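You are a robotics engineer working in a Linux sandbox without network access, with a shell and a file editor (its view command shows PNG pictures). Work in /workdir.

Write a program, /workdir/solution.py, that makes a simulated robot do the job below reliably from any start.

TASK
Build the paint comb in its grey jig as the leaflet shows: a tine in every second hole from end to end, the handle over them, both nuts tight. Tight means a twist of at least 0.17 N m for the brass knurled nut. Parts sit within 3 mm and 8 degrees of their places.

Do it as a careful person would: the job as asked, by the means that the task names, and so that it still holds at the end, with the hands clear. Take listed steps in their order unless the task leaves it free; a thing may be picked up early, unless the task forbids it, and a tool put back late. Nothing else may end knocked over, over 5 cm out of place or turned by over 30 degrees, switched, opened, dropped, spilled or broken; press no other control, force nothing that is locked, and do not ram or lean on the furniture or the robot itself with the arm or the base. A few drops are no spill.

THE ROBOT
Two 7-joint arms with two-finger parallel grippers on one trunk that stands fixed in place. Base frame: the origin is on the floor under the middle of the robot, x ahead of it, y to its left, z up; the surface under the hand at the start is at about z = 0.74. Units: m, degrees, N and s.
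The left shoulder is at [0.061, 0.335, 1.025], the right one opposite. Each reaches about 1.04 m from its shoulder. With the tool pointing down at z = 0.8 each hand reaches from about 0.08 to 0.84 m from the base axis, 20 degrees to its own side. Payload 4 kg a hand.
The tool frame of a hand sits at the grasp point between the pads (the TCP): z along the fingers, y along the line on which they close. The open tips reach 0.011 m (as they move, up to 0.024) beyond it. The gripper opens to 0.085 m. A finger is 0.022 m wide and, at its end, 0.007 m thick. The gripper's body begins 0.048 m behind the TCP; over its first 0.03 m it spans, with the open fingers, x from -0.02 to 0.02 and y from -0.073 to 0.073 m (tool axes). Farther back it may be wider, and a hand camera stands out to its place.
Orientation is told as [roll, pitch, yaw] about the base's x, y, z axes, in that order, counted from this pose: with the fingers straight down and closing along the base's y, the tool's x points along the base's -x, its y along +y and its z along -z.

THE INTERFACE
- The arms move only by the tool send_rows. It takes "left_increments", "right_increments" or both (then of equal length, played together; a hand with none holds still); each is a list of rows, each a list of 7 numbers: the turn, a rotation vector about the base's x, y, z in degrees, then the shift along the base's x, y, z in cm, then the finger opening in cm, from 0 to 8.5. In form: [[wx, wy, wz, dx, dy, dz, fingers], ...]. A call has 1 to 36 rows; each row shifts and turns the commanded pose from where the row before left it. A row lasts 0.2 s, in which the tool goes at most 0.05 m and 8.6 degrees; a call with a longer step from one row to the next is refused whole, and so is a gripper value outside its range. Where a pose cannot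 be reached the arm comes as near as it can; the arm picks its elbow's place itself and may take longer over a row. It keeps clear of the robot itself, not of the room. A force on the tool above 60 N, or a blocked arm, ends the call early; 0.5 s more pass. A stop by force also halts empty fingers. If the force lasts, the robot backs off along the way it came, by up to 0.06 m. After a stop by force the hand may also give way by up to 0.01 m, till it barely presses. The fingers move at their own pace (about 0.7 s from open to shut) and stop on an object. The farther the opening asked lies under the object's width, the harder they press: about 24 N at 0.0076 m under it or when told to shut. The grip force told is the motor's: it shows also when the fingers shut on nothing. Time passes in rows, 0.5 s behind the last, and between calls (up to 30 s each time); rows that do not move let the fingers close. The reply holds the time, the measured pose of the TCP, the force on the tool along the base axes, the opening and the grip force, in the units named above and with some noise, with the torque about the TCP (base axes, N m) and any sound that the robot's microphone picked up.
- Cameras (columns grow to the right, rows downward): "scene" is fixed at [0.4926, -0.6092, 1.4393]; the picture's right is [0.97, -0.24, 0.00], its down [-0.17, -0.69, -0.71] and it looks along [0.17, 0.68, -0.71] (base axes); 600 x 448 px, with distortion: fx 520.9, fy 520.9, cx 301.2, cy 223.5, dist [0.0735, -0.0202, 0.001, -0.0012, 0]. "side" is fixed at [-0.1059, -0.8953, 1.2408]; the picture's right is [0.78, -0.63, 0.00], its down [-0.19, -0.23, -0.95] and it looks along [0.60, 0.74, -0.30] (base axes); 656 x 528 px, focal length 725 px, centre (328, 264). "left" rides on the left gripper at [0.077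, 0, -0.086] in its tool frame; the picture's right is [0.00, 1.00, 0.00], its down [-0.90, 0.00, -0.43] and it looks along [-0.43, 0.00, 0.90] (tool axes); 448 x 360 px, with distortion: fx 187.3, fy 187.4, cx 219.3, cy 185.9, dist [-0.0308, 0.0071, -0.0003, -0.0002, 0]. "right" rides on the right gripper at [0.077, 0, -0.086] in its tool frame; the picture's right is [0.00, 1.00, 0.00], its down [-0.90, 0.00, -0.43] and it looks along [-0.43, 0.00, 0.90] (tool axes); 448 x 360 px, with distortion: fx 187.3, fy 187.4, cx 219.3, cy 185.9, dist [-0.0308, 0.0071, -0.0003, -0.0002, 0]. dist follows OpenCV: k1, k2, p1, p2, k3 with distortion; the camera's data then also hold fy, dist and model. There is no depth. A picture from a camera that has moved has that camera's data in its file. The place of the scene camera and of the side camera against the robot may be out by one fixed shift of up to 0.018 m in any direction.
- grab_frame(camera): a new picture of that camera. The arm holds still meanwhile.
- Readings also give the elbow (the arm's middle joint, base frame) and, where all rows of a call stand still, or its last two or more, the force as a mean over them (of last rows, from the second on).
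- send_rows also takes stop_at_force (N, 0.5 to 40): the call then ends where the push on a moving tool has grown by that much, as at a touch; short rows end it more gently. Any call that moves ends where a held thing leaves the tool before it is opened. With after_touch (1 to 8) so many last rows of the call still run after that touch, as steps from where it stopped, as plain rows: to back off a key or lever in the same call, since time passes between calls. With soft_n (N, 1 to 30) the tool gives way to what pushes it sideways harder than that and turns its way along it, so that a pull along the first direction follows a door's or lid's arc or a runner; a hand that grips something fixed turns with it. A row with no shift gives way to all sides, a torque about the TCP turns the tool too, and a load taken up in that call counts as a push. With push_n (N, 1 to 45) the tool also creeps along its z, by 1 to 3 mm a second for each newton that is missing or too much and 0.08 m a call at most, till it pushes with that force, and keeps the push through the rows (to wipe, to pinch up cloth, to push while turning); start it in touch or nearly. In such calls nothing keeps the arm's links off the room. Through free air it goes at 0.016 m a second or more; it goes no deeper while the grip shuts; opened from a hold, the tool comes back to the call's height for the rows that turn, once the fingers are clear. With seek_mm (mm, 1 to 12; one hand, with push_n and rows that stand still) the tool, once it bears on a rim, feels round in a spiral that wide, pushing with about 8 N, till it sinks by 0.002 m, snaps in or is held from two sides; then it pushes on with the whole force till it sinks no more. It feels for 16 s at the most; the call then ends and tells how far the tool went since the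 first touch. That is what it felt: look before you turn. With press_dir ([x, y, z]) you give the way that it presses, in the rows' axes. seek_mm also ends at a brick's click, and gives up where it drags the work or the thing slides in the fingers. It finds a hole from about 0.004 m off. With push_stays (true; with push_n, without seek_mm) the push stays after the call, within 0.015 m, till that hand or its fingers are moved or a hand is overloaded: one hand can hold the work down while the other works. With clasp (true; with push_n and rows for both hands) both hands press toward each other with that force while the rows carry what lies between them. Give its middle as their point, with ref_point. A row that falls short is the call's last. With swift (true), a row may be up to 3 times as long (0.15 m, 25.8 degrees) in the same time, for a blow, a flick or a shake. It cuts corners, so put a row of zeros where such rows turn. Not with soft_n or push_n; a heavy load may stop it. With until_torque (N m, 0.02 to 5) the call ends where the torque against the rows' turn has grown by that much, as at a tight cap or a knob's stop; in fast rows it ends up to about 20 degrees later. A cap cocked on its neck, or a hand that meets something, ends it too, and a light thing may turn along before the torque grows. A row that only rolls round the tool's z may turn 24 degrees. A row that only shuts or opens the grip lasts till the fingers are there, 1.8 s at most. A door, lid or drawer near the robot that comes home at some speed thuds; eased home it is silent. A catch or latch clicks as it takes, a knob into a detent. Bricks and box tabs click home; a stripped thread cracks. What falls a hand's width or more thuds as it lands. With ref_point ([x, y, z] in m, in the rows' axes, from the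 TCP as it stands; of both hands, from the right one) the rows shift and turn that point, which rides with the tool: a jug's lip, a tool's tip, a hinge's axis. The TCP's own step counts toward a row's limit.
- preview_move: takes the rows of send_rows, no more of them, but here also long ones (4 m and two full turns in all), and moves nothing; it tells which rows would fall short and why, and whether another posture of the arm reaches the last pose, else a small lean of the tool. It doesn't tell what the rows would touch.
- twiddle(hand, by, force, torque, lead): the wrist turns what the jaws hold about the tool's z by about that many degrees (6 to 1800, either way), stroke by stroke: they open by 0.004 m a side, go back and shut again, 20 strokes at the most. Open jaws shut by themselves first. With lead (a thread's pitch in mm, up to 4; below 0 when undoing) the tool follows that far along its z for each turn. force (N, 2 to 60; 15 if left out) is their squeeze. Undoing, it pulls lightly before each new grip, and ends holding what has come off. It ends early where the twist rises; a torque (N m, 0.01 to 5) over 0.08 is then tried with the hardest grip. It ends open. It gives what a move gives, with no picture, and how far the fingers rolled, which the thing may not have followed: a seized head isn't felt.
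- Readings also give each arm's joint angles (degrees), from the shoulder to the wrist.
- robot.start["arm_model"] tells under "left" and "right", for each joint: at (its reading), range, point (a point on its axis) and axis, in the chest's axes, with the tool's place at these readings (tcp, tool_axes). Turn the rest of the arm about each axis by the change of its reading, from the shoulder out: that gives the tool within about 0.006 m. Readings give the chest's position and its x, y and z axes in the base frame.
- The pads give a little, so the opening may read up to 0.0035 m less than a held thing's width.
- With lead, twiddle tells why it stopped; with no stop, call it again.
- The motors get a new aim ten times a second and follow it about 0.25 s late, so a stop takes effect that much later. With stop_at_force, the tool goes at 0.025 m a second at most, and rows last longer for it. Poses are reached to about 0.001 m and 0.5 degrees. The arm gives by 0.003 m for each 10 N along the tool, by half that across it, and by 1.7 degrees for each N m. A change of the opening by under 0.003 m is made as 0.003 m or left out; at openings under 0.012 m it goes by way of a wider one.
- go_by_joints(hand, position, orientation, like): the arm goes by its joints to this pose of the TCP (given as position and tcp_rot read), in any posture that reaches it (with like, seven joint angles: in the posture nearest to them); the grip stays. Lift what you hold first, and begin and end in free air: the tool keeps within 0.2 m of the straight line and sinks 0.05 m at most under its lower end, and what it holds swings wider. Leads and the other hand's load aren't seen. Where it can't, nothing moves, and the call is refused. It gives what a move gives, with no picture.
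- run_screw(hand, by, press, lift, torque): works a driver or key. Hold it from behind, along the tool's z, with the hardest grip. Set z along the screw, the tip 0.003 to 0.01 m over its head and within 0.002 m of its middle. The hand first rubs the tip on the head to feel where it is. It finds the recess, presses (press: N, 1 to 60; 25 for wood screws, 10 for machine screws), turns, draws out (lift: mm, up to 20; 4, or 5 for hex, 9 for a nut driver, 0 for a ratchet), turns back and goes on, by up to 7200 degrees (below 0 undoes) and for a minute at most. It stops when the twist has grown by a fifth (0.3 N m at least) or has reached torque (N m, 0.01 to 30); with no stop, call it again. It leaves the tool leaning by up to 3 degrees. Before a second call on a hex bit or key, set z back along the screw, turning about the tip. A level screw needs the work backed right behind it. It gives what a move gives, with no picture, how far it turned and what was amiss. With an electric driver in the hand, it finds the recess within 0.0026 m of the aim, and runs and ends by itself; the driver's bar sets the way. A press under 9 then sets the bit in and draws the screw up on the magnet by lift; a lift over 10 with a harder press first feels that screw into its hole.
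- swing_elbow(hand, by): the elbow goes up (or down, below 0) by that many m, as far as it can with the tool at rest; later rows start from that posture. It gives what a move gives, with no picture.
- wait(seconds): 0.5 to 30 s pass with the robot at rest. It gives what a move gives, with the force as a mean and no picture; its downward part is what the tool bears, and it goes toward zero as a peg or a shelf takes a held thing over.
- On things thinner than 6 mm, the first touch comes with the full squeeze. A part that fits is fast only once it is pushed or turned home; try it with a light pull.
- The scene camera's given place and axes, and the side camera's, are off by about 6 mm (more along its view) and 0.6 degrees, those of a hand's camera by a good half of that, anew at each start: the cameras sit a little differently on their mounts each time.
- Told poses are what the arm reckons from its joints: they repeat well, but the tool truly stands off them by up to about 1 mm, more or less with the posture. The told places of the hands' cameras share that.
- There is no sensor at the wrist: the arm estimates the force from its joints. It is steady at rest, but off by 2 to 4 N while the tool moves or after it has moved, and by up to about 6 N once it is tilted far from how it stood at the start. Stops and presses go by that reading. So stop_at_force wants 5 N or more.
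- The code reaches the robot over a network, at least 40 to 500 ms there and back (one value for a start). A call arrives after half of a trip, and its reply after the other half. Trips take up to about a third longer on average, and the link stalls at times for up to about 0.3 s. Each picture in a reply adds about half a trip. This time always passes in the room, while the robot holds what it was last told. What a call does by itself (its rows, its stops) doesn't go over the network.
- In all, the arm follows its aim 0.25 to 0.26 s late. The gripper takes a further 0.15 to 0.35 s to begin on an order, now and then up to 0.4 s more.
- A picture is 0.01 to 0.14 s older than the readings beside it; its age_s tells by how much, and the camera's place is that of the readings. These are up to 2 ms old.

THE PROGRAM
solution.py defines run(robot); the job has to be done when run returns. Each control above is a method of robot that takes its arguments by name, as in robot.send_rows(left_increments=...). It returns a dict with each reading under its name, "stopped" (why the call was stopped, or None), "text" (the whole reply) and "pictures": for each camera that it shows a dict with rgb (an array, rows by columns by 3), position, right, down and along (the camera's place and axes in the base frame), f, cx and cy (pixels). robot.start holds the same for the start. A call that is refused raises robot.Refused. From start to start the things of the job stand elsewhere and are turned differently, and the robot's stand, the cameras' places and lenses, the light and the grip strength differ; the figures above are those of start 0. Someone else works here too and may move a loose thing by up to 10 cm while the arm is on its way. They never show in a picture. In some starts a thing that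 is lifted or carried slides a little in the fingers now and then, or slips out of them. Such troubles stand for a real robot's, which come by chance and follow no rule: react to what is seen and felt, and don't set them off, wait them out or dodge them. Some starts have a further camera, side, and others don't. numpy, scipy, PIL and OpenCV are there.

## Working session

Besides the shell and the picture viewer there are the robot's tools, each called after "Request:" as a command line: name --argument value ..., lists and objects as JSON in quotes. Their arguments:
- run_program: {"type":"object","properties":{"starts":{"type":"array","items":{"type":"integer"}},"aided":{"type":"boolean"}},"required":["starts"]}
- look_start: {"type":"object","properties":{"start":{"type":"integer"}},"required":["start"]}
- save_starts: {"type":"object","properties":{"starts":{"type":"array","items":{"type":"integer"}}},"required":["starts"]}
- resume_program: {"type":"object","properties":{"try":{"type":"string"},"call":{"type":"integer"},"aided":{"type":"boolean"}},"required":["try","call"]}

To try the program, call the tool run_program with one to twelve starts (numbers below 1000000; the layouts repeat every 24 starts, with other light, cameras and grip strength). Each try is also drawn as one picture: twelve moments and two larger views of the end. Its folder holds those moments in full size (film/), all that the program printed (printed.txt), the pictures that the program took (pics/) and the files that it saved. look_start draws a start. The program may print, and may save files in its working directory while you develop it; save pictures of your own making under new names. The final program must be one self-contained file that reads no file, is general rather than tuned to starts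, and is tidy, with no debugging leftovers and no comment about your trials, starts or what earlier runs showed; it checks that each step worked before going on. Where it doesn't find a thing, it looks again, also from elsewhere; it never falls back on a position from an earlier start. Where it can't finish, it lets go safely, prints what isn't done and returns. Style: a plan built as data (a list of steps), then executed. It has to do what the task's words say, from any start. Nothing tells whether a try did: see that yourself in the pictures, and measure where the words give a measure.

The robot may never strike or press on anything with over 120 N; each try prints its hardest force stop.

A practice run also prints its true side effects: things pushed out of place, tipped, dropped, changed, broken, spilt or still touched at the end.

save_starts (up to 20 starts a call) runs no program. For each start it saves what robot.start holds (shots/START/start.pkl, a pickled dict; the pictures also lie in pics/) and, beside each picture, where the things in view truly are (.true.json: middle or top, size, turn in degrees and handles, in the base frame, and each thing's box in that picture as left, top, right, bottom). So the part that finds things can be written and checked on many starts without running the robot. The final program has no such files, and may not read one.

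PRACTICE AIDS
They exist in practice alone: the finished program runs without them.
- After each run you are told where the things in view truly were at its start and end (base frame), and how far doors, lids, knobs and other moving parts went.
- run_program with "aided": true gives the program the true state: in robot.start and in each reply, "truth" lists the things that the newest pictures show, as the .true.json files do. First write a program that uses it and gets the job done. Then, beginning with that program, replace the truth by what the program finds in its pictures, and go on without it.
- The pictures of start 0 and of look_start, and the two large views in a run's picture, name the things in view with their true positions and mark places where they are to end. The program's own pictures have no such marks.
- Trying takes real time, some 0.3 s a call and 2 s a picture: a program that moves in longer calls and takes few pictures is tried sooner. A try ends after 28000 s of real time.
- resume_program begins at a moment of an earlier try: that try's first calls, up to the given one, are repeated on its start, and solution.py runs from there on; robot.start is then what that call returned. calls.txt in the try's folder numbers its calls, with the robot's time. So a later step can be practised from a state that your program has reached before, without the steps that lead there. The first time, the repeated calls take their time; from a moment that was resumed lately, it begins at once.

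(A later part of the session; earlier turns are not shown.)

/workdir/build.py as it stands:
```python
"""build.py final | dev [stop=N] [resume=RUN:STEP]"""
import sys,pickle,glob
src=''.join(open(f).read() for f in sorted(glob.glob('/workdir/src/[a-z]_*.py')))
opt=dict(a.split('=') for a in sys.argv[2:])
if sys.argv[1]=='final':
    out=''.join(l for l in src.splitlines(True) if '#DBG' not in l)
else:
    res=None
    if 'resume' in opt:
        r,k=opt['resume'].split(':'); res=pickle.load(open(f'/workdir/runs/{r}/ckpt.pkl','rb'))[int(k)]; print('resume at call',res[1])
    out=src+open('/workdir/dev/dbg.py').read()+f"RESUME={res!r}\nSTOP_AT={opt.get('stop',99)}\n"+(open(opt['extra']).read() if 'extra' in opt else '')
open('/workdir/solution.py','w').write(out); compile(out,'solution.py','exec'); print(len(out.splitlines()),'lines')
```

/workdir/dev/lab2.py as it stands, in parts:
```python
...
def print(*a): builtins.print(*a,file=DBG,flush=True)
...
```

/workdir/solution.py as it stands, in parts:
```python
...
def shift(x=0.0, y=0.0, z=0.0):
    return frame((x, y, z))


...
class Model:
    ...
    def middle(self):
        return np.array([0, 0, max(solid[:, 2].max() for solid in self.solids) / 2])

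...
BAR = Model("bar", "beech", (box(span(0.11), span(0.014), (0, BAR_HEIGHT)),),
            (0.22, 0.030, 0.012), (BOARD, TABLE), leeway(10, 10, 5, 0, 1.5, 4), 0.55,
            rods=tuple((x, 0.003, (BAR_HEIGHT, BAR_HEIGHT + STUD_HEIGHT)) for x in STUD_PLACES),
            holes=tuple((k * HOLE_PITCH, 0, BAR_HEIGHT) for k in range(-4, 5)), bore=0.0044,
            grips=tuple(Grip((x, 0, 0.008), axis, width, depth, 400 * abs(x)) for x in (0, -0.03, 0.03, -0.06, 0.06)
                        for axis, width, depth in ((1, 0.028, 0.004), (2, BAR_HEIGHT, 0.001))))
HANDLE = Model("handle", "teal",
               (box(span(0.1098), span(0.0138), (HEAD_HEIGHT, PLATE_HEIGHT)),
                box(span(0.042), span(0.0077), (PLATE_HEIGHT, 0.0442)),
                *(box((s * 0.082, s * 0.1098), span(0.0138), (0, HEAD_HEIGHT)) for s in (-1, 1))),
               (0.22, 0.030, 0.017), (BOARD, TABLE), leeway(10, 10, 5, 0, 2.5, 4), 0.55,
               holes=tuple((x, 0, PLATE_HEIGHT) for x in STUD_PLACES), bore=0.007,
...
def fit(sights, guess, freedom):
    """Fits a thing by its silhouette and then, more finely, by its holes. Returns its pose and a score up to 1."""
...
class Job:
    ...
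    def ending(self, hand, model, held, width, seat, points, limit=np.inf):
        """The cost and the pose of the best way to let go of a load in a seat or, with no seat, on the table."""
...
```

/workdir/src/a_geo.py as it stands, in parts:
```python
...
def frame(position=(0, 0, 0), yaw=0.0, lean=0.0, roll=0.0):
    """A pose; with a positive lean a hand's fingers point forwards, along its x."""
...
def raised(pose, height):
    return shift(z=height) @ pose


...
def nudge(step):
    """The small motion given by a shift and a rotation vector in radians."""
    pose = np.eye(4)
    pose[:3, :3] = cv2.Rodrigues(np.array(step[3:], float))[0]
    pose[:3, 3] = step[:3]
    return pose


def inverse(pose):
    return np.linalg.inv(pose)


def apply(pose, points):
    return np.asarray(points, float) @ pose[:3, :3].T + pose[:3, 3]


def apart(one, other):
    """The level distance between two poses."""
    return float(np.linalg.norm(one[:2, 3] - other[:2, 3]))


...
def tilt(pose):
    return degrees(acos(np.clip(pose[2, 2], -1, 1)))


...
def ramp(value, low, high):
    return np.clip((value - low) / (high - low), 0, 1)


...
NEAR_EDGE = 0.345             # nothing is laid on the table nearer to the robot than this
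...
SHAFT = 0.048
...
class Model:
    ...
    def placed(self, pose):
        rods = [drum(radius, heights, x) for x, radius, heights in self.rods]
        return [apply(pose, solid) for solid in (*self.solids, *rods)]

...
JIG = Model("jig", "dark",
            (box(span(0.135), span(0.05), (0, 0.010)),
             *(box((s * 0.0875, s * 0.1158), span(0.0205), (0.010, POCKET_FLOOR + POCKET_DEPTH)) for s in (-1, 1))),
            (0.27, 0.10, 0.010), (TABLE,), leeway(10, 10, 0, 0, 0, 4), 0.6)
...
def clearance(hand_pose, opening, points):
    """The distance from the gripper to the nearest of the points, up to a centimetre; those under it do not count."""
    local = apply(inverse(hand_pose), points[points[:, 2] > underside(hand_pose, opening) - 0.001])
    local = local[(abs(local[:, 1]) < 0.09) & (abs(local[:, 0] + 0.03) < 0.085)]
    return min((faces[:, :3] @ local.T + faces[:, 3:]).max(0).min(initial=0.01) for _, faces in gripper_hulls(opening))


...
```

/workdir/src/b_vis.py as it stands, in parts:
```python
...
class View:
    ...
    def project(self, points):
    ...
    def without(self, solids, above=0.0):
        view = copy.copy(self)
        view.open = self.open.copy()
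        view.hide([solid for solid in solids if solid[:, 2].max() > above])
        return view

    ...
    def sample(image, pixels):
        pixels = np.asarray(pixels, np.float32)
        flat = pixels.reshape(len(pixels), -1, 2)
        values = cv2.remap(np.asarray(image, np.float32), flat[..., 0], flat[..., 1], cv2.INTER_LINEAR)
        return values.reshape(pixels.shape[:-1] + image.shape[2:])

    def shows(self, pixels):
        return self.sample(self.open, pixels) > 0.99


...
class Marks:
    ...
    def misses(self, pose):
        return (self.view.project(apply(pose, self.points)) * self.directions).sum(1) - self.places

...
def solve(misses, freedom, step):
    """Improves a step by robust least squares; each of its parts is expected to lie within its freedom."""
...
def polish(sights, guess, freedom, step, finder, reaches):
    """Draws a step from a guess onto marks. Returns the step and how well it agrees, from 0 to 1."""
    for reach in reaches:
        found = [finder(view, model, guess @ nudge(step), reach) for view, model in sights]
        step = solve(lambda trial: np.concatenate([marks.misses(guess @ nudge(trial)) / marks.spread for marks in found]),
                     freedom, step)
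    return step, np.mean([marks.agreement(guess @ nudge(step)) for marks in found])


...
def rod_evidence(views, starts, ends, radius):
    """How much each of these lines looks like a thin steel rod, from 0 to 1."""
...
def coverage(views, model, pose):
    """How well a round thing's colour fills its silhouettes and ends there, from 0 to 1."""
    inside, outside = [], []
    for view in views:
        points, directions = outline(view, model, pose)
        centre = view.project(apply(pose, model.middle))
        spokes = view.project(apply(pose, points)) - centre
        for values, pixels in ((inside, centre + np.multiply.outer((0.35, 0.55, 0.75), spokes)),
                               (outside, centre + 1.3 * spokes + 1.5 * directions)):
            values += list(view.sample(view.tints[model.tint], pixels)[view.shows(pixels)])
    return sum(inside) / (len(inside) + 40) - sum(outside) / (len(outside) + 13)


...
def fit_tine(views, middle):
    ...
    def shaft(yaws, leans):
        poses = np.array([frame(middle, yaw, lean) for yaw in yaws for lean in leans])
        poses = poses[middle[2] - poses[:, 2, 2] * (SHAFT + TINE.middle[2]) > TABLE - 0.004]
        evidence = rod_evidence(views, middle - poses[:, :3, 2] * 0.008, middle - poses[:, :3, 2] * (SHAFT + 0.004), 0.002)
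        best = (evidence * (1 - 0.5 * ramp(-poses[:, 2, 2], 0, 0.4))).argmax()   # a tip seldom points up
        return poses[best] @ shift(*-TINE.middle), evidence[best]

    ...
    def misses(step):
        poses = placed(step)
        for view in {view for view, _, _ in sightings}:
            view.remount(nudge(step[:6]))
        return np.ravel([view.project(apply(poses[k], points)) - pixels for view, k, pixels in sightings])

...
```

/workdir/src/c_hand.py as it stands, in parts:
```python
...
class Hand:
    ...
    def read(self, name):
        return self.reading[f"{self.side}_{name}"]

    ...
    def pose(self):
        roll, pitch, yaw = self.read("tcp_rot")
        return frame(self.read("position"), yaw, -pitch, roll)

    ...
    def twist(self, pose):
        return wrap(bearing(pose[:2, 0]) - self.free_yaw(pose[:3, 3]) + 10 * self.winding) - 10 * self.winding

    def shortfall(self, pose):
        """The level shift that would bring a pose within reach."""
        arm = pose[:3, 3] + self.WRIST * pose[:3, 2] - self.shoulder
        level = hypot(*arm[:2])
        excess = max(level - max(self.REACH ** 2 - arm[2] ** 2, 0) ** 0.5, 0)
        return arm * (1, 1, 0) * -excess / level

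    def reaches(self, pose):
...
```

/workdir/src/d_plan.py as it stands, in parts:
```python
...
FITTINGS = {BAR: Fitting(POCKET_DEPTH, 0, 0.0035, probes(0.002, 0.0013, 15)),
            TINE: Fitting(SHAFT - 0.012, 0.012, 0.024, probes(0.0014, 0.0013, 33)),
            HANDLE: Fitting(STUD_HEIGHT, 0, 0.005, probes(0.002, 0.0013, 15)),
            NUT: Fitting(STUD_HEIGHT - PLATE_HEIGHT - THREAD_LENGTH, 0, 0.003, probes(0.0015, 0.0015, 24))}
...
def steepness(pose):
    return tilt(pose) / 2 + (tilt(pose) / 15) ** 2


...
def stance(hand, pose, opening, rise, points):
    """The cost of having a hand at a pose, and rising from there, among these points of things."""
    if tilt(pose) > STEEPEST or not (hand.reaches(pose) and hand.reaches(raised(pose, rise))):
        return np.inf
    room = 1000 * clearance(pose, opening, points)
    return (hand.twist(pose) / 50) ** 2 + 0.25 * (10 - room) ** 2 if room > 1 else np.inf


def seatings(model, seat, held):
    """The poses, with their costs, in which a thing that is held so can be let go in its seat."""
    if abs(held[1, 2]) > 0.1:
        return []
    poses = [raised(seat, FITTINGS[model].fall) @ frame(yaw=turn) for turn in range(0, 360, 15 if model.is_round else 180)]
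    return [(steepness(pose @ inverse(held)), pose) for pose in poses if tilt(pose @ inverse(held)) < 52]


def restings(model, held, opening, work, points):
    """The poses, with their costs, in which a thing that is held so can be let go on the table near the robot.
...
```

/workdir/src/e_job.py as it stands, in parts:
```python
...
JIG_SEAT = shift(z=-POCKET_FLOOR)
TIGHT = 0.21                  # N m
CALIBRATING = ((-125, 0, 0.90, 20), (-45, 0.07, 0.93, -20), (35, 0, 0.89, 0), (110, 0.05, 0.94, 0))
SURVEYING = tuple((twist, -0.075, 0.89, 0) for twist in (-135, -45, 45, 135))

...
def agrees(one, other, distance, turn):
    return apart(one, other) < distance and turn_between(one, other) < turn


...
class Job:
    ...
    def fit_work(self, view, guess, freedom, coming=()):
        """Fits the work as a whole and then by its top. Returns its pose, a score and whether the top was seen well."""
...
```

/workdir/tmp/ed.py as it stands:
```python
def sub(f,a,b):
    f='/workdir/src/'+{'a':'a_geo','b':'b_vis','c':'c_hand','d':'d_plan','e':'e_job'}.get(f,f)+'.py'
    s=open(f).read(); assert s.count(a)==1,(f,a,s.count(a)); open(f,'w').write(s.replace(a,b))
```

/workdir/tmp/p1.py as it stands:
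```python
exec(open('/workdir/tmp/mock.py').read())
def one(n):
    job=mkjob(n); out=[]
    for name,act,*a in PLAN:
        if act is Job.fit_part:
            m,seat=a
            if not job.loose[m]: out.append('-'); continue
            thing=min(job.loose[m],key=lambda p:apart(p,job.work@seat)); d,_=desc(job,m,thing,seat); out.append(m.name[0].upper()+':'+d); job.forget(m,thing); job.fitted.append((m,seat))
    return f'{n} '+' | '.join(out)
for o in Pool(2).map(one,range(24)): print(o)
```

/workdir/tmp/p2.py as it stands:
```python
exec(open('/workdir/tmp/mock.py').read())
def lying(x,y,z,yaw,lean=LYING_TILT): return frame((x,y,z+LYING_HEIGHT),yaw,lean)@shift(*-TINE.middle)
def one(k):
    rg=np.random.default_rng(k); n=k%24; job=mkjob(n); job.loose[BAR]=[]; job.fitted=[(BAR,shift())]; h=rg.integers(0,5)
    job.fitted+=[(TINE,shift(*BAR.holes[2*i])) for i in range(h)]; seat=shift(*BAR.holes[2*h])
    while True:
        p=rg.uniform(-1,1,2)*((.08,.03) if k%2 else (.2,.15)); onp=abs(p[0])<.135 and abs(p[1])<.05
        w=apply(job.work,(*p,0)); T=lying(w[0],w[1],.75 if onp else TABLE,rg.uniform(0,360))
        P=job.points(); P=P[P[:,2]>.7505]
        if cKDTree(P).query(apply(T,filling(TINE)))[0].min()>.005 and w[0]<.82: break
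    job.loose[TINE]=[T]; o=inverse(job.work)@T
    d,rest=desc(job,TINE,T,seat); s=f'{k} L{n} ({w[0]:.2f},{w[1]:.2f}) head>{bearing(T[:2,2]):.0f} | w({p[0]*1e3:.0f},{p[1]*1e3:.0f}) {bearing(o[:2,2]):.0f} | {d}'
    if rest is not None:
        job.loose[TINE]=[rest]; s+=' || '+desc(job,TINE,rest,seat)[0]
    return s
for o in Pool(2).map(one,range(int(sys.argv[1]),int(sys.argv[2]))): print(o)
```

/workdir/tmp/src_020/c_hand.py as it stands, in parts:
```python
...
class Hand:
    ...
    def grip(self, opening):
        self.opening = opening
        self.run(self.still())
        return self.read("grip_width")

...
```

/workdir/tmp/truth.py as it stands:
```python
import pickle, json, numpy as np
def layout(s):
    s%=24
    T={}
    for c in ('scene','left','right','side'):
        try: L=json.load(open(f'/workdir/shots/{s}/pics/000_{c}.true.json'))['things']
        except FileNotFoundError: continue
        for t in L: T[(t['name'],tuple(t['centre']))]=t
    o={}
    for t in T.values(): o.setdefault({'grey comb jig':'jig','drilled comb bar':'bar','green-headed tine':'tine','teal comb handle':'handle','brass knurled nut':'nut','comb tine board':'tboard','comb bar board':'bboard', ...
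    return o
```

```bash
cd /workdir && cp -r src tmp/src_ctx_next && cat tmp/mock.py && nproc && (time python tmp/p1.py) > tmp/p1_before.txt 2>&1; cut -c1-330 tmp/p1_before.txt
```

```text
import sys; sys.path.insert(0,'/workdir/tmp')
exec(open('/workdir/tmp/base.py').read())
from truth import layout
class Mock:
    class Refused(Exception): pass
    def __init__(s,n): s.start=pickle.load(open(f'/workdir/shots/{n}/start.pkl','rb')); s.previews=0
    def preview_move(s,**k): s.previews+=1; return {'text':'every row is in reach'}
def mkjob(n):
    o=layout(n); job=Job(Mock(n)); job.use=lambda h:h
    j=o['jig'][0]; job.work=frame((*j['centre'][:2],TABLE+POCKET_FLOOR),j['yaw'])
    job.work=aligned(job.work,frame(yaw=bearing(job.work[:3,3]-job.hands['left'].shoulder)))
    for k,m in(('bar',BAR),('handle',HANDLE),('tine',TINE),('nut',NUT)): job.loose[m]=[tpose(m,t) for t in o.get(k,[])]
    b=o['bar'][0]
    if b['tilt']==90: job.loose[BAR]=[frame((*b['centre'][:2],b['centre'][2]),b['yaw'],0,90)@shift(z=-.0235)]
    H=np.array([p[:3,3] for p in job.loose[TINE]]); job.loose[RACK]=[frame((*H.mean(0)[:2],BOARD),bearing(np.linalg.svd(H-H.mean(0))[2][0]))]
    job.hand=job.hands['left']; return job
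def desc(job,m,thing,seat):
    t0=time.time(); job.robot.previews=0; h=job.plan(m,thing,seat) if not m.is_round or tilt(thing)<1 or m is TINE and on_clear_table(thing) else None; s=seat
    if h is None: h=job.plan(m,thing,None); s=None
    if h is None: return 'NONE',None
    job.hand=h.hand; held=in_hand(m,thing,h.pose); c,e=job.ending(h.hand,m,held,h.grip.width,s,job.points([thing])); E=e@inverse(held)
    f=lambda P:'%d/%d/%d'%(h.hand.twist(P),*np.round(angles(P)[1:]))
    return f"{h.hand.side[0]}{'' if h.grip is m.grips[0] else np.round(h.grip.centre,3)} {f(h.pose)}>{f(E)}"+(f" REST{brief(e)}" if s is None else '')+(f" {time.time()-t0:.1f}s" if time.time()-t0>1.5 else '')+(f" p{job.robot.previews}" if job.robot.previews else ''),(e if s is None else None)
2
0 B:l 18/0/0>-63/0/0 | T:r 0/-10/0>36/-10/0 | T:r -1/-5/0>-6/-5/0 | T:r 2/0/0>-4/0/0 | T:r -3/0/0>-1/0/0 | T:r 3/0/0>45/0/0 | H:l 20/0/0>-63/0/0 | N:r 51/-10/0>4/-10/0 | N:r -21/0/0>2/0/0
1 B:l -21/0/0>-73/0/0 | T:l 5/-10/0>-79/-10/0 | T:l 3/-20/0>-1/-20/0 | T:l 7/-5/0>1/-5/0 | T:r 11/-15/0>-6/-15/0 | T:l 10/0/0>-52/0/0 | H:l -18/0/0>-73/0/0 | N:l -43/-15/0>-6/-15/0 | N:l -17/-10/0>-5/-10/0
2 B:l -16/0/0>-73/0/0 | T:l 7/-15/0>-64/-15/0 | T:l 9/-10/0>-1/-10/0 | T:r -1/-20/0>6/-20/0 | T:l 11/0/0>4/0/0 | T:r 0/-15/0>41/-15/0 | H:l -34/0/0>-73/0/0 | N:r -10/-30/0>1/-30/0 | N:r 3/-10/0>-2/-10/0
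3 B:l -10/0/0>34/0/0 | T:r -4/0/0>-14/0/0 | T:r -2/0/0>1/0/0 | T:r -1/0/0>3/0/0 | T:r 0/-5/0>4/-5/0 | T:l -13/0/0>16/0/0 | H:l 29/0/0>34/0/0 | N:l -48/0/0>-5/0/0 | N:r 48/-15/0>6/-15/0
4 B:l[0.   0.   0.01] 5/0/0>-10/0/-50 REST(430.4 95.7 750.9|135.0 0.0 40.0) p6 | T:l 7/-30/0>-76/-30/0 | T:l 9/-20/0>1/-20/0 | T:r 2/-20/0>-3/-20/0 | T:l -2/-10/0>7/-10/0 | T:r 4/-15/0>31/-15/0 | H:l -55/-10/0>-70/-10/0 | N:l -15/-30/0>-3/-30/0 | N:r -20/-10/0>2/-10/0
5 B:l -9/0/0>9/0/0 | T:l 10/0/0>-3/0/0 | T:l 7/-5/0>-4/-5/0 | T:r -5/-10/0>-2/-10/0 | T:r -4/-10/0>0/-10/0 | T:r -2/-15/0>-13/-15/0 | H:l -22/0/0>9/0/0 | N:l -29/-20/0>-3/-20/0 | N:l 28/-15/0>-6/-15/0
6 B:l -28/0/0>56/0/0 | T:r -4/0/0>-4/0/0 | T:r -2/0/0>-4/0/0 | T:r -1/-5/0>-3/-5/0 | T:r 0/-10/0>-3/-10/0 | T:l -13/0/0>36/0/0 | H:l -8/0/0>56/0/0 | N:l -34/0/0>4/0/0 | N:r 6/-20/0>-3/-20/0
7 B:l -2/0/0>-70/0/0 | T:l -6/-15/0>-61/-15/0 | T:l 7/-25/0>1/-25/0 | T:l 10/-10/0>4/-10/0 | T:r 2/-15/0>0/-15/0 | T:r 3/-15/0>31/-15/0 | H:l -43/-10/0>-70/-10/0 | N:r 33/-30/0>6/-30/0 | N:r 36/-10/0>2/-10/0
8 B:l -13/0/0>36/0/0 | T:l 6/0/0>25/0/0 | T:l 3/-10/0>-6/-10/0 | T:l 2/-20/0>6/-20/0 | T:l 0/-25/0>4/-25/0 | T:l 8/-5/0>18/-5/0 | H:l -45/0/0>36/0/0 | N:l -4/-5/0>-2/-5/0 | N:r 14/-35/0>0/-35/0
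9 B:l -14/0/0>-82/0/0 | T:l -1/-5/0>76/-5/0 | T:l 0/0/0>4/0/0 | T:l -3/-10/0>-7/-10/0 | T:l -4/-20/0>-4/-20/0 | T:l 3/0/0>-60/0/0 | H:l -13/0/0>-82/0/0 | N:l -9/0/0>0/0/0 | N:l 2/-15/0>1/-15/0
10 B:l -76/0/0>26/0/0 | T:l 6/0/0>14/0/0 | T:r 6/-5/0>-1/-5/0 | T:r -6/-10/0>0/-10/0 | T:r -5/-15/0>0/-15/0 | T:l 9/-10/0>23/-10/0 | H:l 78/0/0>26/0/0 | N:r 57/0/0>-4/0/0 | N:l 27/-10/0>-6/-10/0
11 B:l -2/0/0>-69/0/0 | T:l 7/-25/0>-60/-25/0 | T:r 15/-15/0>-7/-15/0 | T:r 16/-15/0>-5/-15/0 | T:r 14/-10/0>-2/-10/0 | T:l -14/-5/0>-48/-5/0 | H:l -11/0/0>-69/0/0 | N:l -10/-15/0>-2/-15/0 | N:r 78/-5/0>1/-5/0
12 B:l 28/0/0>-67/0/0 | T:l 10/-10/0>-74/-10/0 | T:l 13/-5/0>4/-5/0 | T:r -1/-5/0>-7/-5/0 | T:r -6/0/0>-5/0/0 | T:r 0/0/0>42/0/0 | H:l 67/0/0>-67/0/0 | N:l -49/0/0>-1/0/0 | N:r 70/0/0>-1/0/0
13 B:l 10/0/0>-63/0/0 | T:r 1/-10/0>36/-10/0 | T:r 0/-5/0>-6/-5/0 | T:r 2/0/0>-4/0/0 | T:r -2/0/0>-1/0/0 | T:r 3/0/0>45/0/0 | H:l -23/0/0>-63/0/0 | N:r 66/-10/0>4/-10/0 | N:r -20/0/0>2/0/0
14 B:l -6/0/0>-73/0/0 | T:l 6/-15/0>-64/-15/0 | T:l 9/-5/0>-1/-5/0 | T:l 5/-20/0>1/-20/0 | T:l 11/0/0>4/0/0 | T:r 0/-15/0>41/-15/0 | H:l 13/0/0>-73/0/0 | N:l 17/0/0>-6/0/0 | N:r 4/-10/0>-2/-10/0
15 B:l -44/0/0>-73/0/0 | T:l 19/-10/0>-79/-10/0 | T:l 2/-15/0>-1/-15/0 | T:l 22/-5/0>1/-5/0 | T:r 10/-15/0>-6/-15/0 | T:l -19/0/0>-52/0/0 | H:l 3/0/0>-73/0/0 | N:l 7/-25/0>-6/-25/0 | N:l 12/-10/0>-5/-10/0
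16 B:l 7/0/0>-71/0/0 | T:l -19/-10/0>-78/-10/0 | T:r 13/-15/0>2/-15/0 | T:l -17/-5/0>3/-5/0 | T:r 14/-5/0>6/-5/0 | T:l -14/0/0>-50/0/0 | H:l -13/0/0>-71/0/0 | N:l -44/-5/0>-5/-5/0 | N:r 48/0/0>-4/0/0
17 B:l -23/0/0>-81/0/0 | T:l 18/-5/0>76/-5/0 | T:l 5/0/0>5/0/0 | T:l 16/-10/0>-6/-10/0 | T:l 8/0/0>-3/0/0 | T:r 7/-15/0>17/-15/0 | H:l -29/0/0>-81/0/0 | N:l 11/-5/0>0/-5/0 | N:r -1/-10/0>4/-10/0
18 B:l -8/0/0>-65/0/0 | T:l 10/-20/0>-55/-20/0 | T:r 2/-10/0>-4/-10/0 | T:r 0/-10/0>-1/-10/0 | T:r 3/-5/0>0/-5/0 | T:r -1/0/0>47/0/0 | H:l 22/0/0>-65/0/0 | N:r 80/-15/0>7/-15/0 | N:r 8/0/0>4/0/0
19 B:l 11/0/0>-76/0/0 | T:l 4/0/0>-68/0/0 | T:l 7/0/0>-4/0/0 | T:l 2/-10/0>-1/-10/0 | T:l 9/0/0>1/0/0 | T:r 7/-10/0>35/-10/0 | H:l -79/0/0>-76/0/0 | N:l -60/0/0>4/0/0 | N:l 27/0/0>6/0/0
20 B:l 14/0/0>-77/0/0 | T:l 19/-10/0>-84/-10/0 | T:l 2/-15/0>-5/-15/0 | T:l 21/-5/0>-2/-5/0 | T:r 10/-20/0>5/-20/0 | T:l -20/0/0>-56/0/0 | H:l 2/0/0>-77/0/0 | N:l 7/-25/0>3/-25/0 | N:l 12/-10/0>5/-10/0
21 B:l -6/0/0>-71/0/0 | T:l 6/-5/0>-63/-5/0 | T:l 9/0/0>0/0/0 | T:l 4/-10/0>3/-10/0 | T:l 12/0/0>6/0/0 | T:r -5/-5/0>53/-5/0 | H:l 45/0/0>-71/0/0 | N:l -53/0/0>-5/0/0 | N:r 43/0/0>-4/0/0
22 B:l -19/0/0>0/0/0 | T:l 6/0/0>0/0/0 | T:l 3/0/0>0/0/0 | T:l 1/-5/0>0/-5/0 | T:l 0/-15/0>0/-15/0 | T:l -1/-20/0>0/-20/0 | H:l 43/0/0>0/0/0 | N:l 24/-5/0>0/-5/0 | N:l 20/-20/0>0/-20/0
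23 B:l 1/0/0>-74/0/0 | T:l 5/-25/0>-65/-25/0 | T:l 7/-15/0>-2/-15/0 | T:r 0/-25/0>-6/-25/0 | T:l 9/-10/0>3/-10/0 | T:r 0/-20/0>28/-20/0 | H:l 56/0/0>-74/0/0 | N:l 27/-25/0>-7/-25/0 | N:r -23/-15/0>0/-15/0

real	0m7.318s
user	0m13.273s
sys	0m0.115s
```

```bash
cd /workdir && cat > tmp/e1.py <<'EOF'
exec(open('/workdir/tmp/ed.py').read())
sub('c','''    def shortfall(self, pose):
        """The level shift that would bring a pose within reach."""
        arm = pose[:3, 3] + self.WRIST * pose[:3, 2] - self.shoulder
        level = hypot(*arm[:2])
        excess = max(level - max(self.REACH ** 2 - arm[2] ** 2, 0) ** 0.5, 0)
        return arm * (1, 1, 0) * -excess / level
''','''    def shortfall(self, pose, spare=0.0):
        """The level shift that would bring a pose within reach, with so much to spare."""
        arm = pose[:3, 3] + self.WRIST * pose[:3, 2] - self.shoulder
        level = hypot(*arm[:2])
        excess = max(level + spare - max(self.REACH ** 2 - arm[2] ** 2, 0) ** 0.5, 0)
        return arm * (1, 1, 0) * -excess / level
''')
sub('d','''    room = 1000 * clearance(pose, opening, points)
    return (hand.twist(pose) / 50) ** 2 + 0.25 * (10 - room) ** 2 if room > 1 else np.inf
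''','''    room = 1000 * clearance(pose, opening, points)
    strain = 1000 * np.linalg.norm(hand.shortfall(raised(pose, rise), spare=0.008))
    return (hand.twist(pose) / 50) ** 2 + 0.25 * (10 - room) ** 2 + 0.3 * strain ** 2 if room > 1 else np.inf
''')
EOF
python tmp/e1.py && cat tmp/base.py && python tmp/p1.py > tmp/p1_after.txt 2>&1; python - <<'EOF'
a=open('/workdir/tmp/p1_before.txt').read().split('\n'); b=open('/workdir/tmp/p1_after.txt').read().split('\n')
for x,y in zip(a[:24],b[:24]):
    d=[(p,q) for p,q in zip(x.split(' | '),y.split(' | ')) if p!=q]
    if d: print(x.split()[0],d)
EOF
```

```text
exec(open('/workdir/tmp/vt.py').read())
import os,re; from multiprocessing import Pool
cv2.setNumThreads(1)
NAME={'jig':'grey comb jig','bar':'drilled comb bar','handle':'teal comb handle','tine':'green-headed tine','nut':'brass knurled nut'}
def tpose(m,t): return frame((*t['centre'][:2],t['foot_top_z'][0]+(SHAFT if m is TINE else 0)),t['yaw'])
def mounts(r):
    M={}
    for sd,v in re.findall(r' mount (\w+) \((.*?)\)',open(f'/workdir/runs/{r}/debug.txt').read()):
        v=[float(x) for x in v.replace('|',' ').split()]; M[sd]=frame(np.array(v[:3])/1e3,*v[3:])
    return M
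def loadm(r):
    L=load(r); M=mounts(r)
    for e in L:
        if np.allclose(e['mount'],np.eye(4)): e['mount']=M.get('right' if ('right' in e['step'] or 'tines' in e['step']) else 'left',np.eye(4))
    return L
def runs(g): return [os.path.basename(p) for x in g.split(',') for p in sorted(glob.glob('/workdir/runs/'+x))]
def truth_at(E,n): 
    T={}
    for e in E:
        for t in e['truth'] or []:
            if t['name']==NAME[n]: T[tuple(np.round(np.array(t['centre'])/.008))]=t
    return list(T.values())
def centre(m,p): return apply(p,(0,0,{'tine':-.0185,'nut':.0055,'bar':.0235,'handle':.0222}[m.name]))
2 [('T:l 11/0/0>4/0/0', 'T:l 12/-5/0>4/-5/0')]
3 [('T:l -13/0/0>16/0/0', 'T:l -13/-5/0>16/-5/0')]
4 [('4 B:l[0.   0.   0.01] 5/0/0>-10/0/-50 REST(430.4 95.7 750.9|135.0 0.0 40.0) p6', '4 B:l[0.   0.   0.01] 5/0/0>-10/0/-50 REST(430.4 95.7 750.9|135.0 0.0 40.0) p5'), ('T:l -2/-10/0>7/-10/0', 'T:l 12/-15/0>7/-15/0')]
5 [('T:r -4/-10/0>0/-10/0', 'T:r -4/-15/0>0/-15/0'), ('T:r -2/-15/0>-13/-15/0', 'T:r -2/-20/0>-28/-20/0')]
7 [('7 B:l -2/0/0>-70/0/0', '7 B:l -2/-5/0>-70/-5/0'), ('T:l -6/-15/0>-61/-15/0', 'T:l 8/-20/0>-61/-20/0'), ('T:r 2/-15/0>0/-15/0', 'T:r 2/-20/0>0/-20/0')]
8 [('T:l 6/0/0>25/0/0', 'T:l 6/-5/0>40/-5/0')]
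9 [('N:l 2/-15/0>1/-15/0', 'N:l 17/-20/0>1/-20/0')]
10 [('H:l 78/0/0>26/0/0', 'H:l 78/-5/0>26/-5/0'), ('N:l 27/-10/0>-6/-10/0', 'N:l 27/-15/0>-6/-15/0')]
11 [('T:r 15/-15/0>-7/-15/0', 'T:l -20/-20/0>2/-20/0'), ('T:l -14/-5/0>-48/-5/0', 'T:l 0/-5/0>-48/-5/0')]
12 [('T:l 10/-10/0>-74/-10/0', 'T:l -4/-10/0>-74/-10/0'), ('T:r -6/0/0>-5/0/0', 'T:l -13/0/0>-4/0/0')]
14 [('T:l 9/-5/0>-1/-5/0', 'T:l -5/-5/0>-1/-5/0'), ('T:l 5/-20/0>1/-20/0', 'T:r -2/-20/0>6/-20/0')]
15 [('T:l 2/-15/0>-1/-15/0', 'T:l 17/-20/0>-1/-20/0'), ('N:l 12/-10/0>-5/-10/0', 'N:l -2/-10/0>-5/-10/0')]
16 [('T:l -19/-10/0>-78/-10/0', 'T:l 10/-10/0>-78/-10/0'), ('T:r 14/-5/0>6/-5/0', 'T:r 14/-10/0>6/-10/0')]
17 [('T:l 16/-10/0>-6/-10/0', 'T:l 0/-10/0>-6/-10/0')]
18 [('T:r 3/-5/0>0/-5/0', 'T:r 3/-10/0>0/-10/0'), ('T:r -1/0/0>47/0/0', 'T:r -1/-5/0>63/-5/0'), ('N:r 80/-15/0>7/-15/0', 'N:r 80/-20/0>7/-20/0')]
20 [('T:l 2/-15/0>-5/-15/0', 'T:l 17/-20/0>-5/-20/0')]
22 [('T:l -1/-20/0>0/-20/0', 'T:l -1/-25/0>0/-25/0'), ('N:l 20/-20/0>0/-20/0', 'N:l 5/-20/0>0/-20/0')]
23 [('H:l 56/0/0>-74/0/0', 'H:l 56/-5/0>-74/-5/0'), ('N:l 27/-25/0>-7/-25/0', 'N:l -2/-25/0>-7/-25/0')]
```

```bash
cd /workdir && (time python tmp/p2.py 0 96) > tmp/p2_out.txt 2>&1; grep -c NONE tmp/p2_out.txt; grep NONE tmp/p2_out.txt | cut -c1-200; tail -4 tmp/p2_out.txt
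```

```text
30
1 L1 (0.68,0.16) head>-170 | w(-15,3) -80 | NONE
3 L3 (0.57,0.05) head>-139 | w(-54,14) -146 | NONE
7 L7 (0.74,0.04) head>-99 | w(64,17) -9 | NONE
9 L9 (0.70,0.22) head>130 | w(35,25) -140 | NONE
13 L13 (0.65,-0.01) head>-86 | w(57,19) 4 | NONE
14 L14 (0.74,0.21) head>130 | w(-56,61) -140 | NONE
17 L17 (0.64,0.23) head>-174 | w(18,14) -84 | NONE
21 L21 (0.64,0.13) head>-148 | w(17,13) -58 | NONE
33 L9 (0.70,0.24) head>-88 | w(11,24) 2 | NONE
35 L11 (0.70,0.11) head>161 | w(-7,26) -109 | NONE
43 L19 (0.60,0.27) head>122 | w(-73,-29) -148 | NONE
45 L21 (0.64,0.15) head>112 | w(5,16) -158 | NONE
53 L5 (0.61,0.09) head>115 | w(-63,10) 129 | NONE
55 L7 (0.71,0.04) head>-97 | w(59,-17) -7 | NONE
57 L9 (0.70,0.26) head>-57 | w(-5,20) 33 | NONE
61 L13 (0.66,0.06) head>179 | w(-11,30) -91 | NONE
69 L21 (0.65,0.15) head>85 | w(4,22) 175 | NONE
70 L22 (0.75,0.10) head>167 | w(90,-53) -178 | NONE
71 L23 (0.74,0.15) head>49 | w(4,16) 139 | NONE
74 L2 (0.73,0.14) head>61 | w(8,53) 151 | NONE
75 L3 (0.57,0.05) head>66 | w(-55,10) 59 | NONE
79 L7 (0.75,0.17) head>-167 | w(-69,25) -77 | NONE
81 L9 (0.70,0.30) head>40 | w(-46,25) 130 | NONE
85 L13 (0.65,-0.01) head>-97 | w(61,18) -7 | NONE
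88 L16 (0.68,0.07) head>68 | w(81,57) 158 | NONE
89 L17 (0.64,0.21) head>-173 | w(43,14) -83 | NONE
90 L18 (0.68,-0.02) head>-29 | w(73,6) 61 | NONE
91 L19 (0.65,0.13) head>-75 | w(66,19) 15 | NONE
93 L21 (0.64,0.16) head>-168 | w(-10,16) -78 | NONE
95 L23 (0.71,0.08) head>-43 | w(66,-16) 47 | NONE

real	0m17.211s
user	0m32.924s
sys	0m0.118s
```

```bash
cd /workdir && grep -l Traceback runs/*/debug.txt runs/*/printed.txt 2>/dev/null | head; python build.py final && (python -m pyflakes solution.py 2>&1 || true) | head; awk 'length>125' solution.py | wc -l; grep -nE "trace|brief|DBG|checkpoint|remember|open\(|pickle" solution.py; python - <<'EOF'
import ast,re
src=open('/workdir/solution.py').read(); t=ast.parse(src)
names=set(re.findall(r'\b\w+\b',src))
from collections import Counter
c=Counter(re.findall(r'\b[A-Za-z_]\w*\b',src))
defs=[n.name for n in ast.walk(t) if isinstance(n,(ast.FunctionDef,ast.ClassDef))]+[x.id for n in ast.walk(t) if isinstance(n,ast.Assign) for y in n.targets for x in ast.walk(y) if isinstance(x,ast.Name)]+[a.asname or a.name for n in ast.walk(t) if isinstance(n,(ast.Import,ast.ImportFrom)) for a in n.names]
print('once only:',[d for d in set(defs) if c[d]==1])
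# unused locals
for f in ast.walk(t):
    if isinstance(f,ast.FunctionDef):
        st={n.id for n in ast.walk(f) if isinstance(n,ast.Name) and isinstance(n.ctx,ast.Store)}|{a.arg for a in f.args.args}
        ld={n.id for n in ast.walk(f) if isinstance(n,ast.Name) and isinstance(n.ctx,ast.Load)}
        u=st-ld-{'_','self'}
        if u: print(f.name,u)
EOF
```

```text
runs/004_start1/printed.txt
runs/013_start42/printed.txt
1661 lines
python3.13: No module named pyflakes
4
once only: []
coverage {'values'}
viewpoint {'ending'}
```

```bash
cd /workdir && grep -A12 Traceback runs/013_start42/printed.txt | tail -8; awk 'length>122 {print FILENAME":"FNR": "length": "$0}' src/*.py | grep -v '#DBG'
```

```text
  File "solution.py", line 72, in run
    try: exp(lab,lab.L,lab.R)
         ~~~^^^^^^^^^^^^^^^^^
  File "solution.py", line 75, in exp
    lab.both(L.rows([.60,.36,1.05],20)+L.still(1),R.rows([.58,-.15,1.05],0)+R.still(1))
    ~~~~~~~~^^^^^^^^^^^^^^^^^^^^^^^^^^^^^^^^^^^^^^^^^^^^^^^^^^^^^^^^^^^^^^^^^^^^^^^^^^^
  File "solution.py", line 60, in both
    s.last=s.r.send_rows(left_increments=[[float(x) for x in q] for q in a],right_increments=[[float(x) for x in q] for q in b])
src/b_vis.py:344: 124:         votes = votes + view.sample(tinted * view.open - 0.7 * (1 - tinted) * view.without(solids).open, view.project(grid))
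src/b_vis.py:383: 123:         evidence = rod_evidence(views, middle - poses[:, :3, 2] * 0.008, middle - poses[:, :3, 2] * (SHAFT + 0.004), 0.002)
src/b_vis.py:437: 124:     alike = [solid for other, pose in known if other.tint == model.tint for solid in other.placed(pose)[:len(other.solids)]]
src/d_plan.py:85: 123:     poses = [raised(seat, FITTINGS[model].fall) @ frame(yaw=turn) for turn in range(0, 360, 15 if model.is_round else 180)]
src/e_job.py:132: 125:             hand = min(self.hands.values(), key=lambda hand: apart(place, frame(hand.shoulder)) - 0.08 * (hand is self.hand))
src/e_job.py:168: 127:         pose, score, _ = max((self.fit_work(view, guess, JIG.freedom, coming) for guess in guesses if guess[0, 3] > NEAR_EDGE),
src/e_job.py:230: 126:         goals = restings(model, held, opening, self.work, points) if seat is None else seatings(model, self.work @ seat, held)
src/e_job.py:232: 130:         goals = [(cost + stance(hand, pose @ inverse(held), opening, rise, points), pose) for cost, pose in goals if cost < limit]
src/e_job.py:240: 127:             hold.cost += 4 * (hold.hand is not self.hand) + 30 * sum(agrees(hold.pose, pose, 0.03, 30) for pose in self.failed)
src/e_job.py:481: 124:         for (lean, sweep), hand in product(((0, 280), (-8, 120), (-12, 120), (-16, 120), (-20, 120), (-25, 100), (-30, 80)),
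```

```bash
cd /workdir && cat > tmp/e2.py <<'EOF'
exec(open('/workdir/tmp/ed.py').read())
sub('b','''        votes = votes + view.sample(tinted * view.open - 0.7 * (1 - tinted) * view.without(solids).open, view.project(grid))
''','''        verdicts = tinted * view.open - 0.7 * (1 - tinted) * view.without(solids).open
        votes = votes + view.sample(verdicts, view.project(grid))
''')
sub('b','''        evidence = rod_evidence(views, middle - poses[:, :3, 2] * 0.008, middle - poses[:, :3, 2] * (SHAFT + 0.004), 0.002)
''','''        axes = poses[:, :3, 2]
        evidence = rod_evidence(views, middle - axes * 0.008, middle - axes * (SHAFT + 0.004), 0.002)
''')
sub('b','''(evidence * (1 - 0.5 * ramp(-poses[:, 2, 2], 0, 0.4)))''','''(evidence * (1 - 0.5 * ramp(-axes[:, 2], 0, 0.4)))''')
sub('b','''    alike = [solid for other, pose in known if other.tint == model.tint for solid in other.placed(pose)[:len(other.solids)]]
''','''    alike = [apply(pose, solid) for other, pose in known if other.tint == model.tint for solid in other.solids]
''')
sub('b','''        step = solve(lambda trial: np.concatenate([marks.misses(guess @ nudge(trial)) / marks.spread for marks in found]),
                     freedom, step)
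''','''        step = solve(lambda trial: np.hstack([marks.misses(guess @ nudge(trial)) / marks.spread for marks in found]),
                     freedom, step)
''')
sub('d','''    poses = [raised(seat, FITTINGS[model].fall) @ frame(yaw=turn) for turn in range(0, 360, 15 if model.is_round else 180)]
    return [(steepness(pose @ inverse(held)), pose) for pose in poses if tilt(pose @ inverse(held)) < 52]
''','''    turns = range(0, 360, 15 if model.is_round else 180)
    poses = [raised(seat, FITTINGS[model].fall) @ frame(yaw=turn) for turn in turns]
    return [(steepness(pose @ inverse(held)), pose) for pose in poses if tilt(pose @ inverse(held)) < 52]
''')
sub('e','''            hand = min(self.hands.values(), key=lambda hand: apart(place, frame(hand.shoulder)) - 0.08 * (hand is self.hand))
''','''            hand = min(self.hands.values(),
                       key=lambda hand: apart(place, frame(hand.shoulder)) - 0.08 * (hand is self.hand))
''')
sub('e','''        pose, score, _ = max((self.fit_work(view, guess, JIG.freedom, coming) for guess in guesses if guess[0, 3] > NEAR_EDGE),
                             key=lambda entry: entry[1], default=(None, 0, False))
''','''        fits = [self.fit_work(view, guess, JIG.freedom, coming) for guess in guesses if guess[0, 3] > NEAR_EDGE]
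        pose, score, _ = max(fits, key=lambda entry: entry[1], default=(None, 0, False))
''')
sub('e','''        goals = restings(model, held, opening, self.work, points) if seat is None else seatings(model, self.work @ seat, held)
        rise = 0.03 if seat is None else FITTINGS[model].entry + 0.01
        goals = [(cost + stance(hand, pose @ inverse(held), opening, rise, points), pose) for cost, pose in goals if cost < limit]
''','''        if seat is None:
            goals, rise = restings(model, held, opening, self.work, points), 0.03
        else:
            goals, rise = seatings(model, self.work @ seat, held), FITTINGS[model].entry + 0.01
        goals = [(cost + stance(hand, pose @ inverse(held), opening, rise, points), pose)
                 for cost, pose in goals if cost < limit]
''')
sub('e','''            hold.cost += 4 * (hold.hand is not self.hand) + 30 * sum(agrees(hold.pose, pose, 0.03, 30) for pose in self.failed)
''','''            failures = sum(agrees(hold.pose, pose, 0.03, 30) for pose in self.failed)
            hold.cost += 4 * (hold.hand is not self.hand) + 30 * failures
''')
sub('e','''        for (lean, sweep), hand in product(((0, 280), (-8, 120), (-12, 120), (-16, 120), (-20, 120), (-25, 100), (-30, 80)),
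                                           sorted(self.hands.values(), key=lambda hand: hand is not self.hand)):
''','''        hands = sorted(self.hands.values(), key=lambda hand: hand is not self.hand)
        for (lean, sweep), hand in product(STROKES, hands):
''')
sub('e','''TIGHT = 0.21                  # N m
''','''TIGHT = 0.21                  # N m
STROKES = ((0, 280), (-8, 120), (-12, 120), (-16, 120), (-20, 120), (-25, 100), (-30, 80))   # a hand's lean and sweep
''')
sub('b','''            values += list(view.sample(view.tints[model.tint], pixels)[view.shows(pixels)])
''','''            values.extend(view.sample(view.tints[model.tint], pixels)[view.shows(pixels)])
''')
EOF
python tmp/e2.py && awk 'length>120 {print FILENAME":"FNR": "length": "$0}' src/*.py | grep -v '#DBG'; python tmp/p1.py | diff - tmp/p1_after.txt | head -5
```

```text
src/c_hand.py:151: 122:             if self.load and (self.read("grip_width") < (self.width + self.opening) / 2 or "left the" in (stopped or "")):
src/d_plan.py:109: 122:             choices.append((cost + 3000 * drop + steepness(hand_pose) / 2, shift(*-middle[:2], drop - bottom) @ attitude))
src/e_job.py:259: 122:                     endings[key] = self.ending(hold.hand, model, held, hold.grip.width, seat, there, least - hold.cost)[0]
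src/e_job.py:415: 122:         pose, score = fit([(view.without(BAR.placed(self.work)[1:] if model is HANDLE else []), model) for view in views],
```

```bash
cd /workdir && cat > tmp/e3.py <<'EOF'
exec(open('/workdir/tmp/ed.py').read())
sub('c','''            if self.load and (self.read("grip_width") < (self.width + self.opening) / 2 or "left the" in (stopped or "")):
''','''            empty = self.read("grip_width") < (self.width + self.opening) / 2 or "left the" in (stopped or "")
            if self.load and empty:
''')
sub('d','''            choices.append((cost + 3000 * drop + steepness(hand_pose) / 2, shift(*-middle[:2], drop - bottom) @ attitude))
''','''            cost += 3000 * drop + steepness(hand_pose) / 2
            choices.append((cost, shift(*-middle[:2], drop - bottom) @ attitude))
''')
sub('e','''                    endings[key] = self.ending(hold.hand, model, held, hold.grip.width, seat, there, least - hold.cost)[0]
''','''                    endings[key], _ = self.ending(hold.hand, model, held, hold.grip.width, seat, there,
                                                  least - hold.cost)
''')
sub('e','''        pose, score = fit([(view.without(BAR.placed(self.work)[1:] if model is HANDLE else []), model) for view in views],
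                          goal, freedom)
''','''        studs = BAR.placed(self.work)[1:] if model is HANDLE else []
        pose, score = fit([(view.without(studs), model) for view in views], goal, freedom)
''')
EOF
python tmp/e3.py && python tmp/p1.py | diff - tmp/p1_after.txt | head -5; python build.py final && cp solution.py tmp/final_v1.py
```

```text
1673 lines
```

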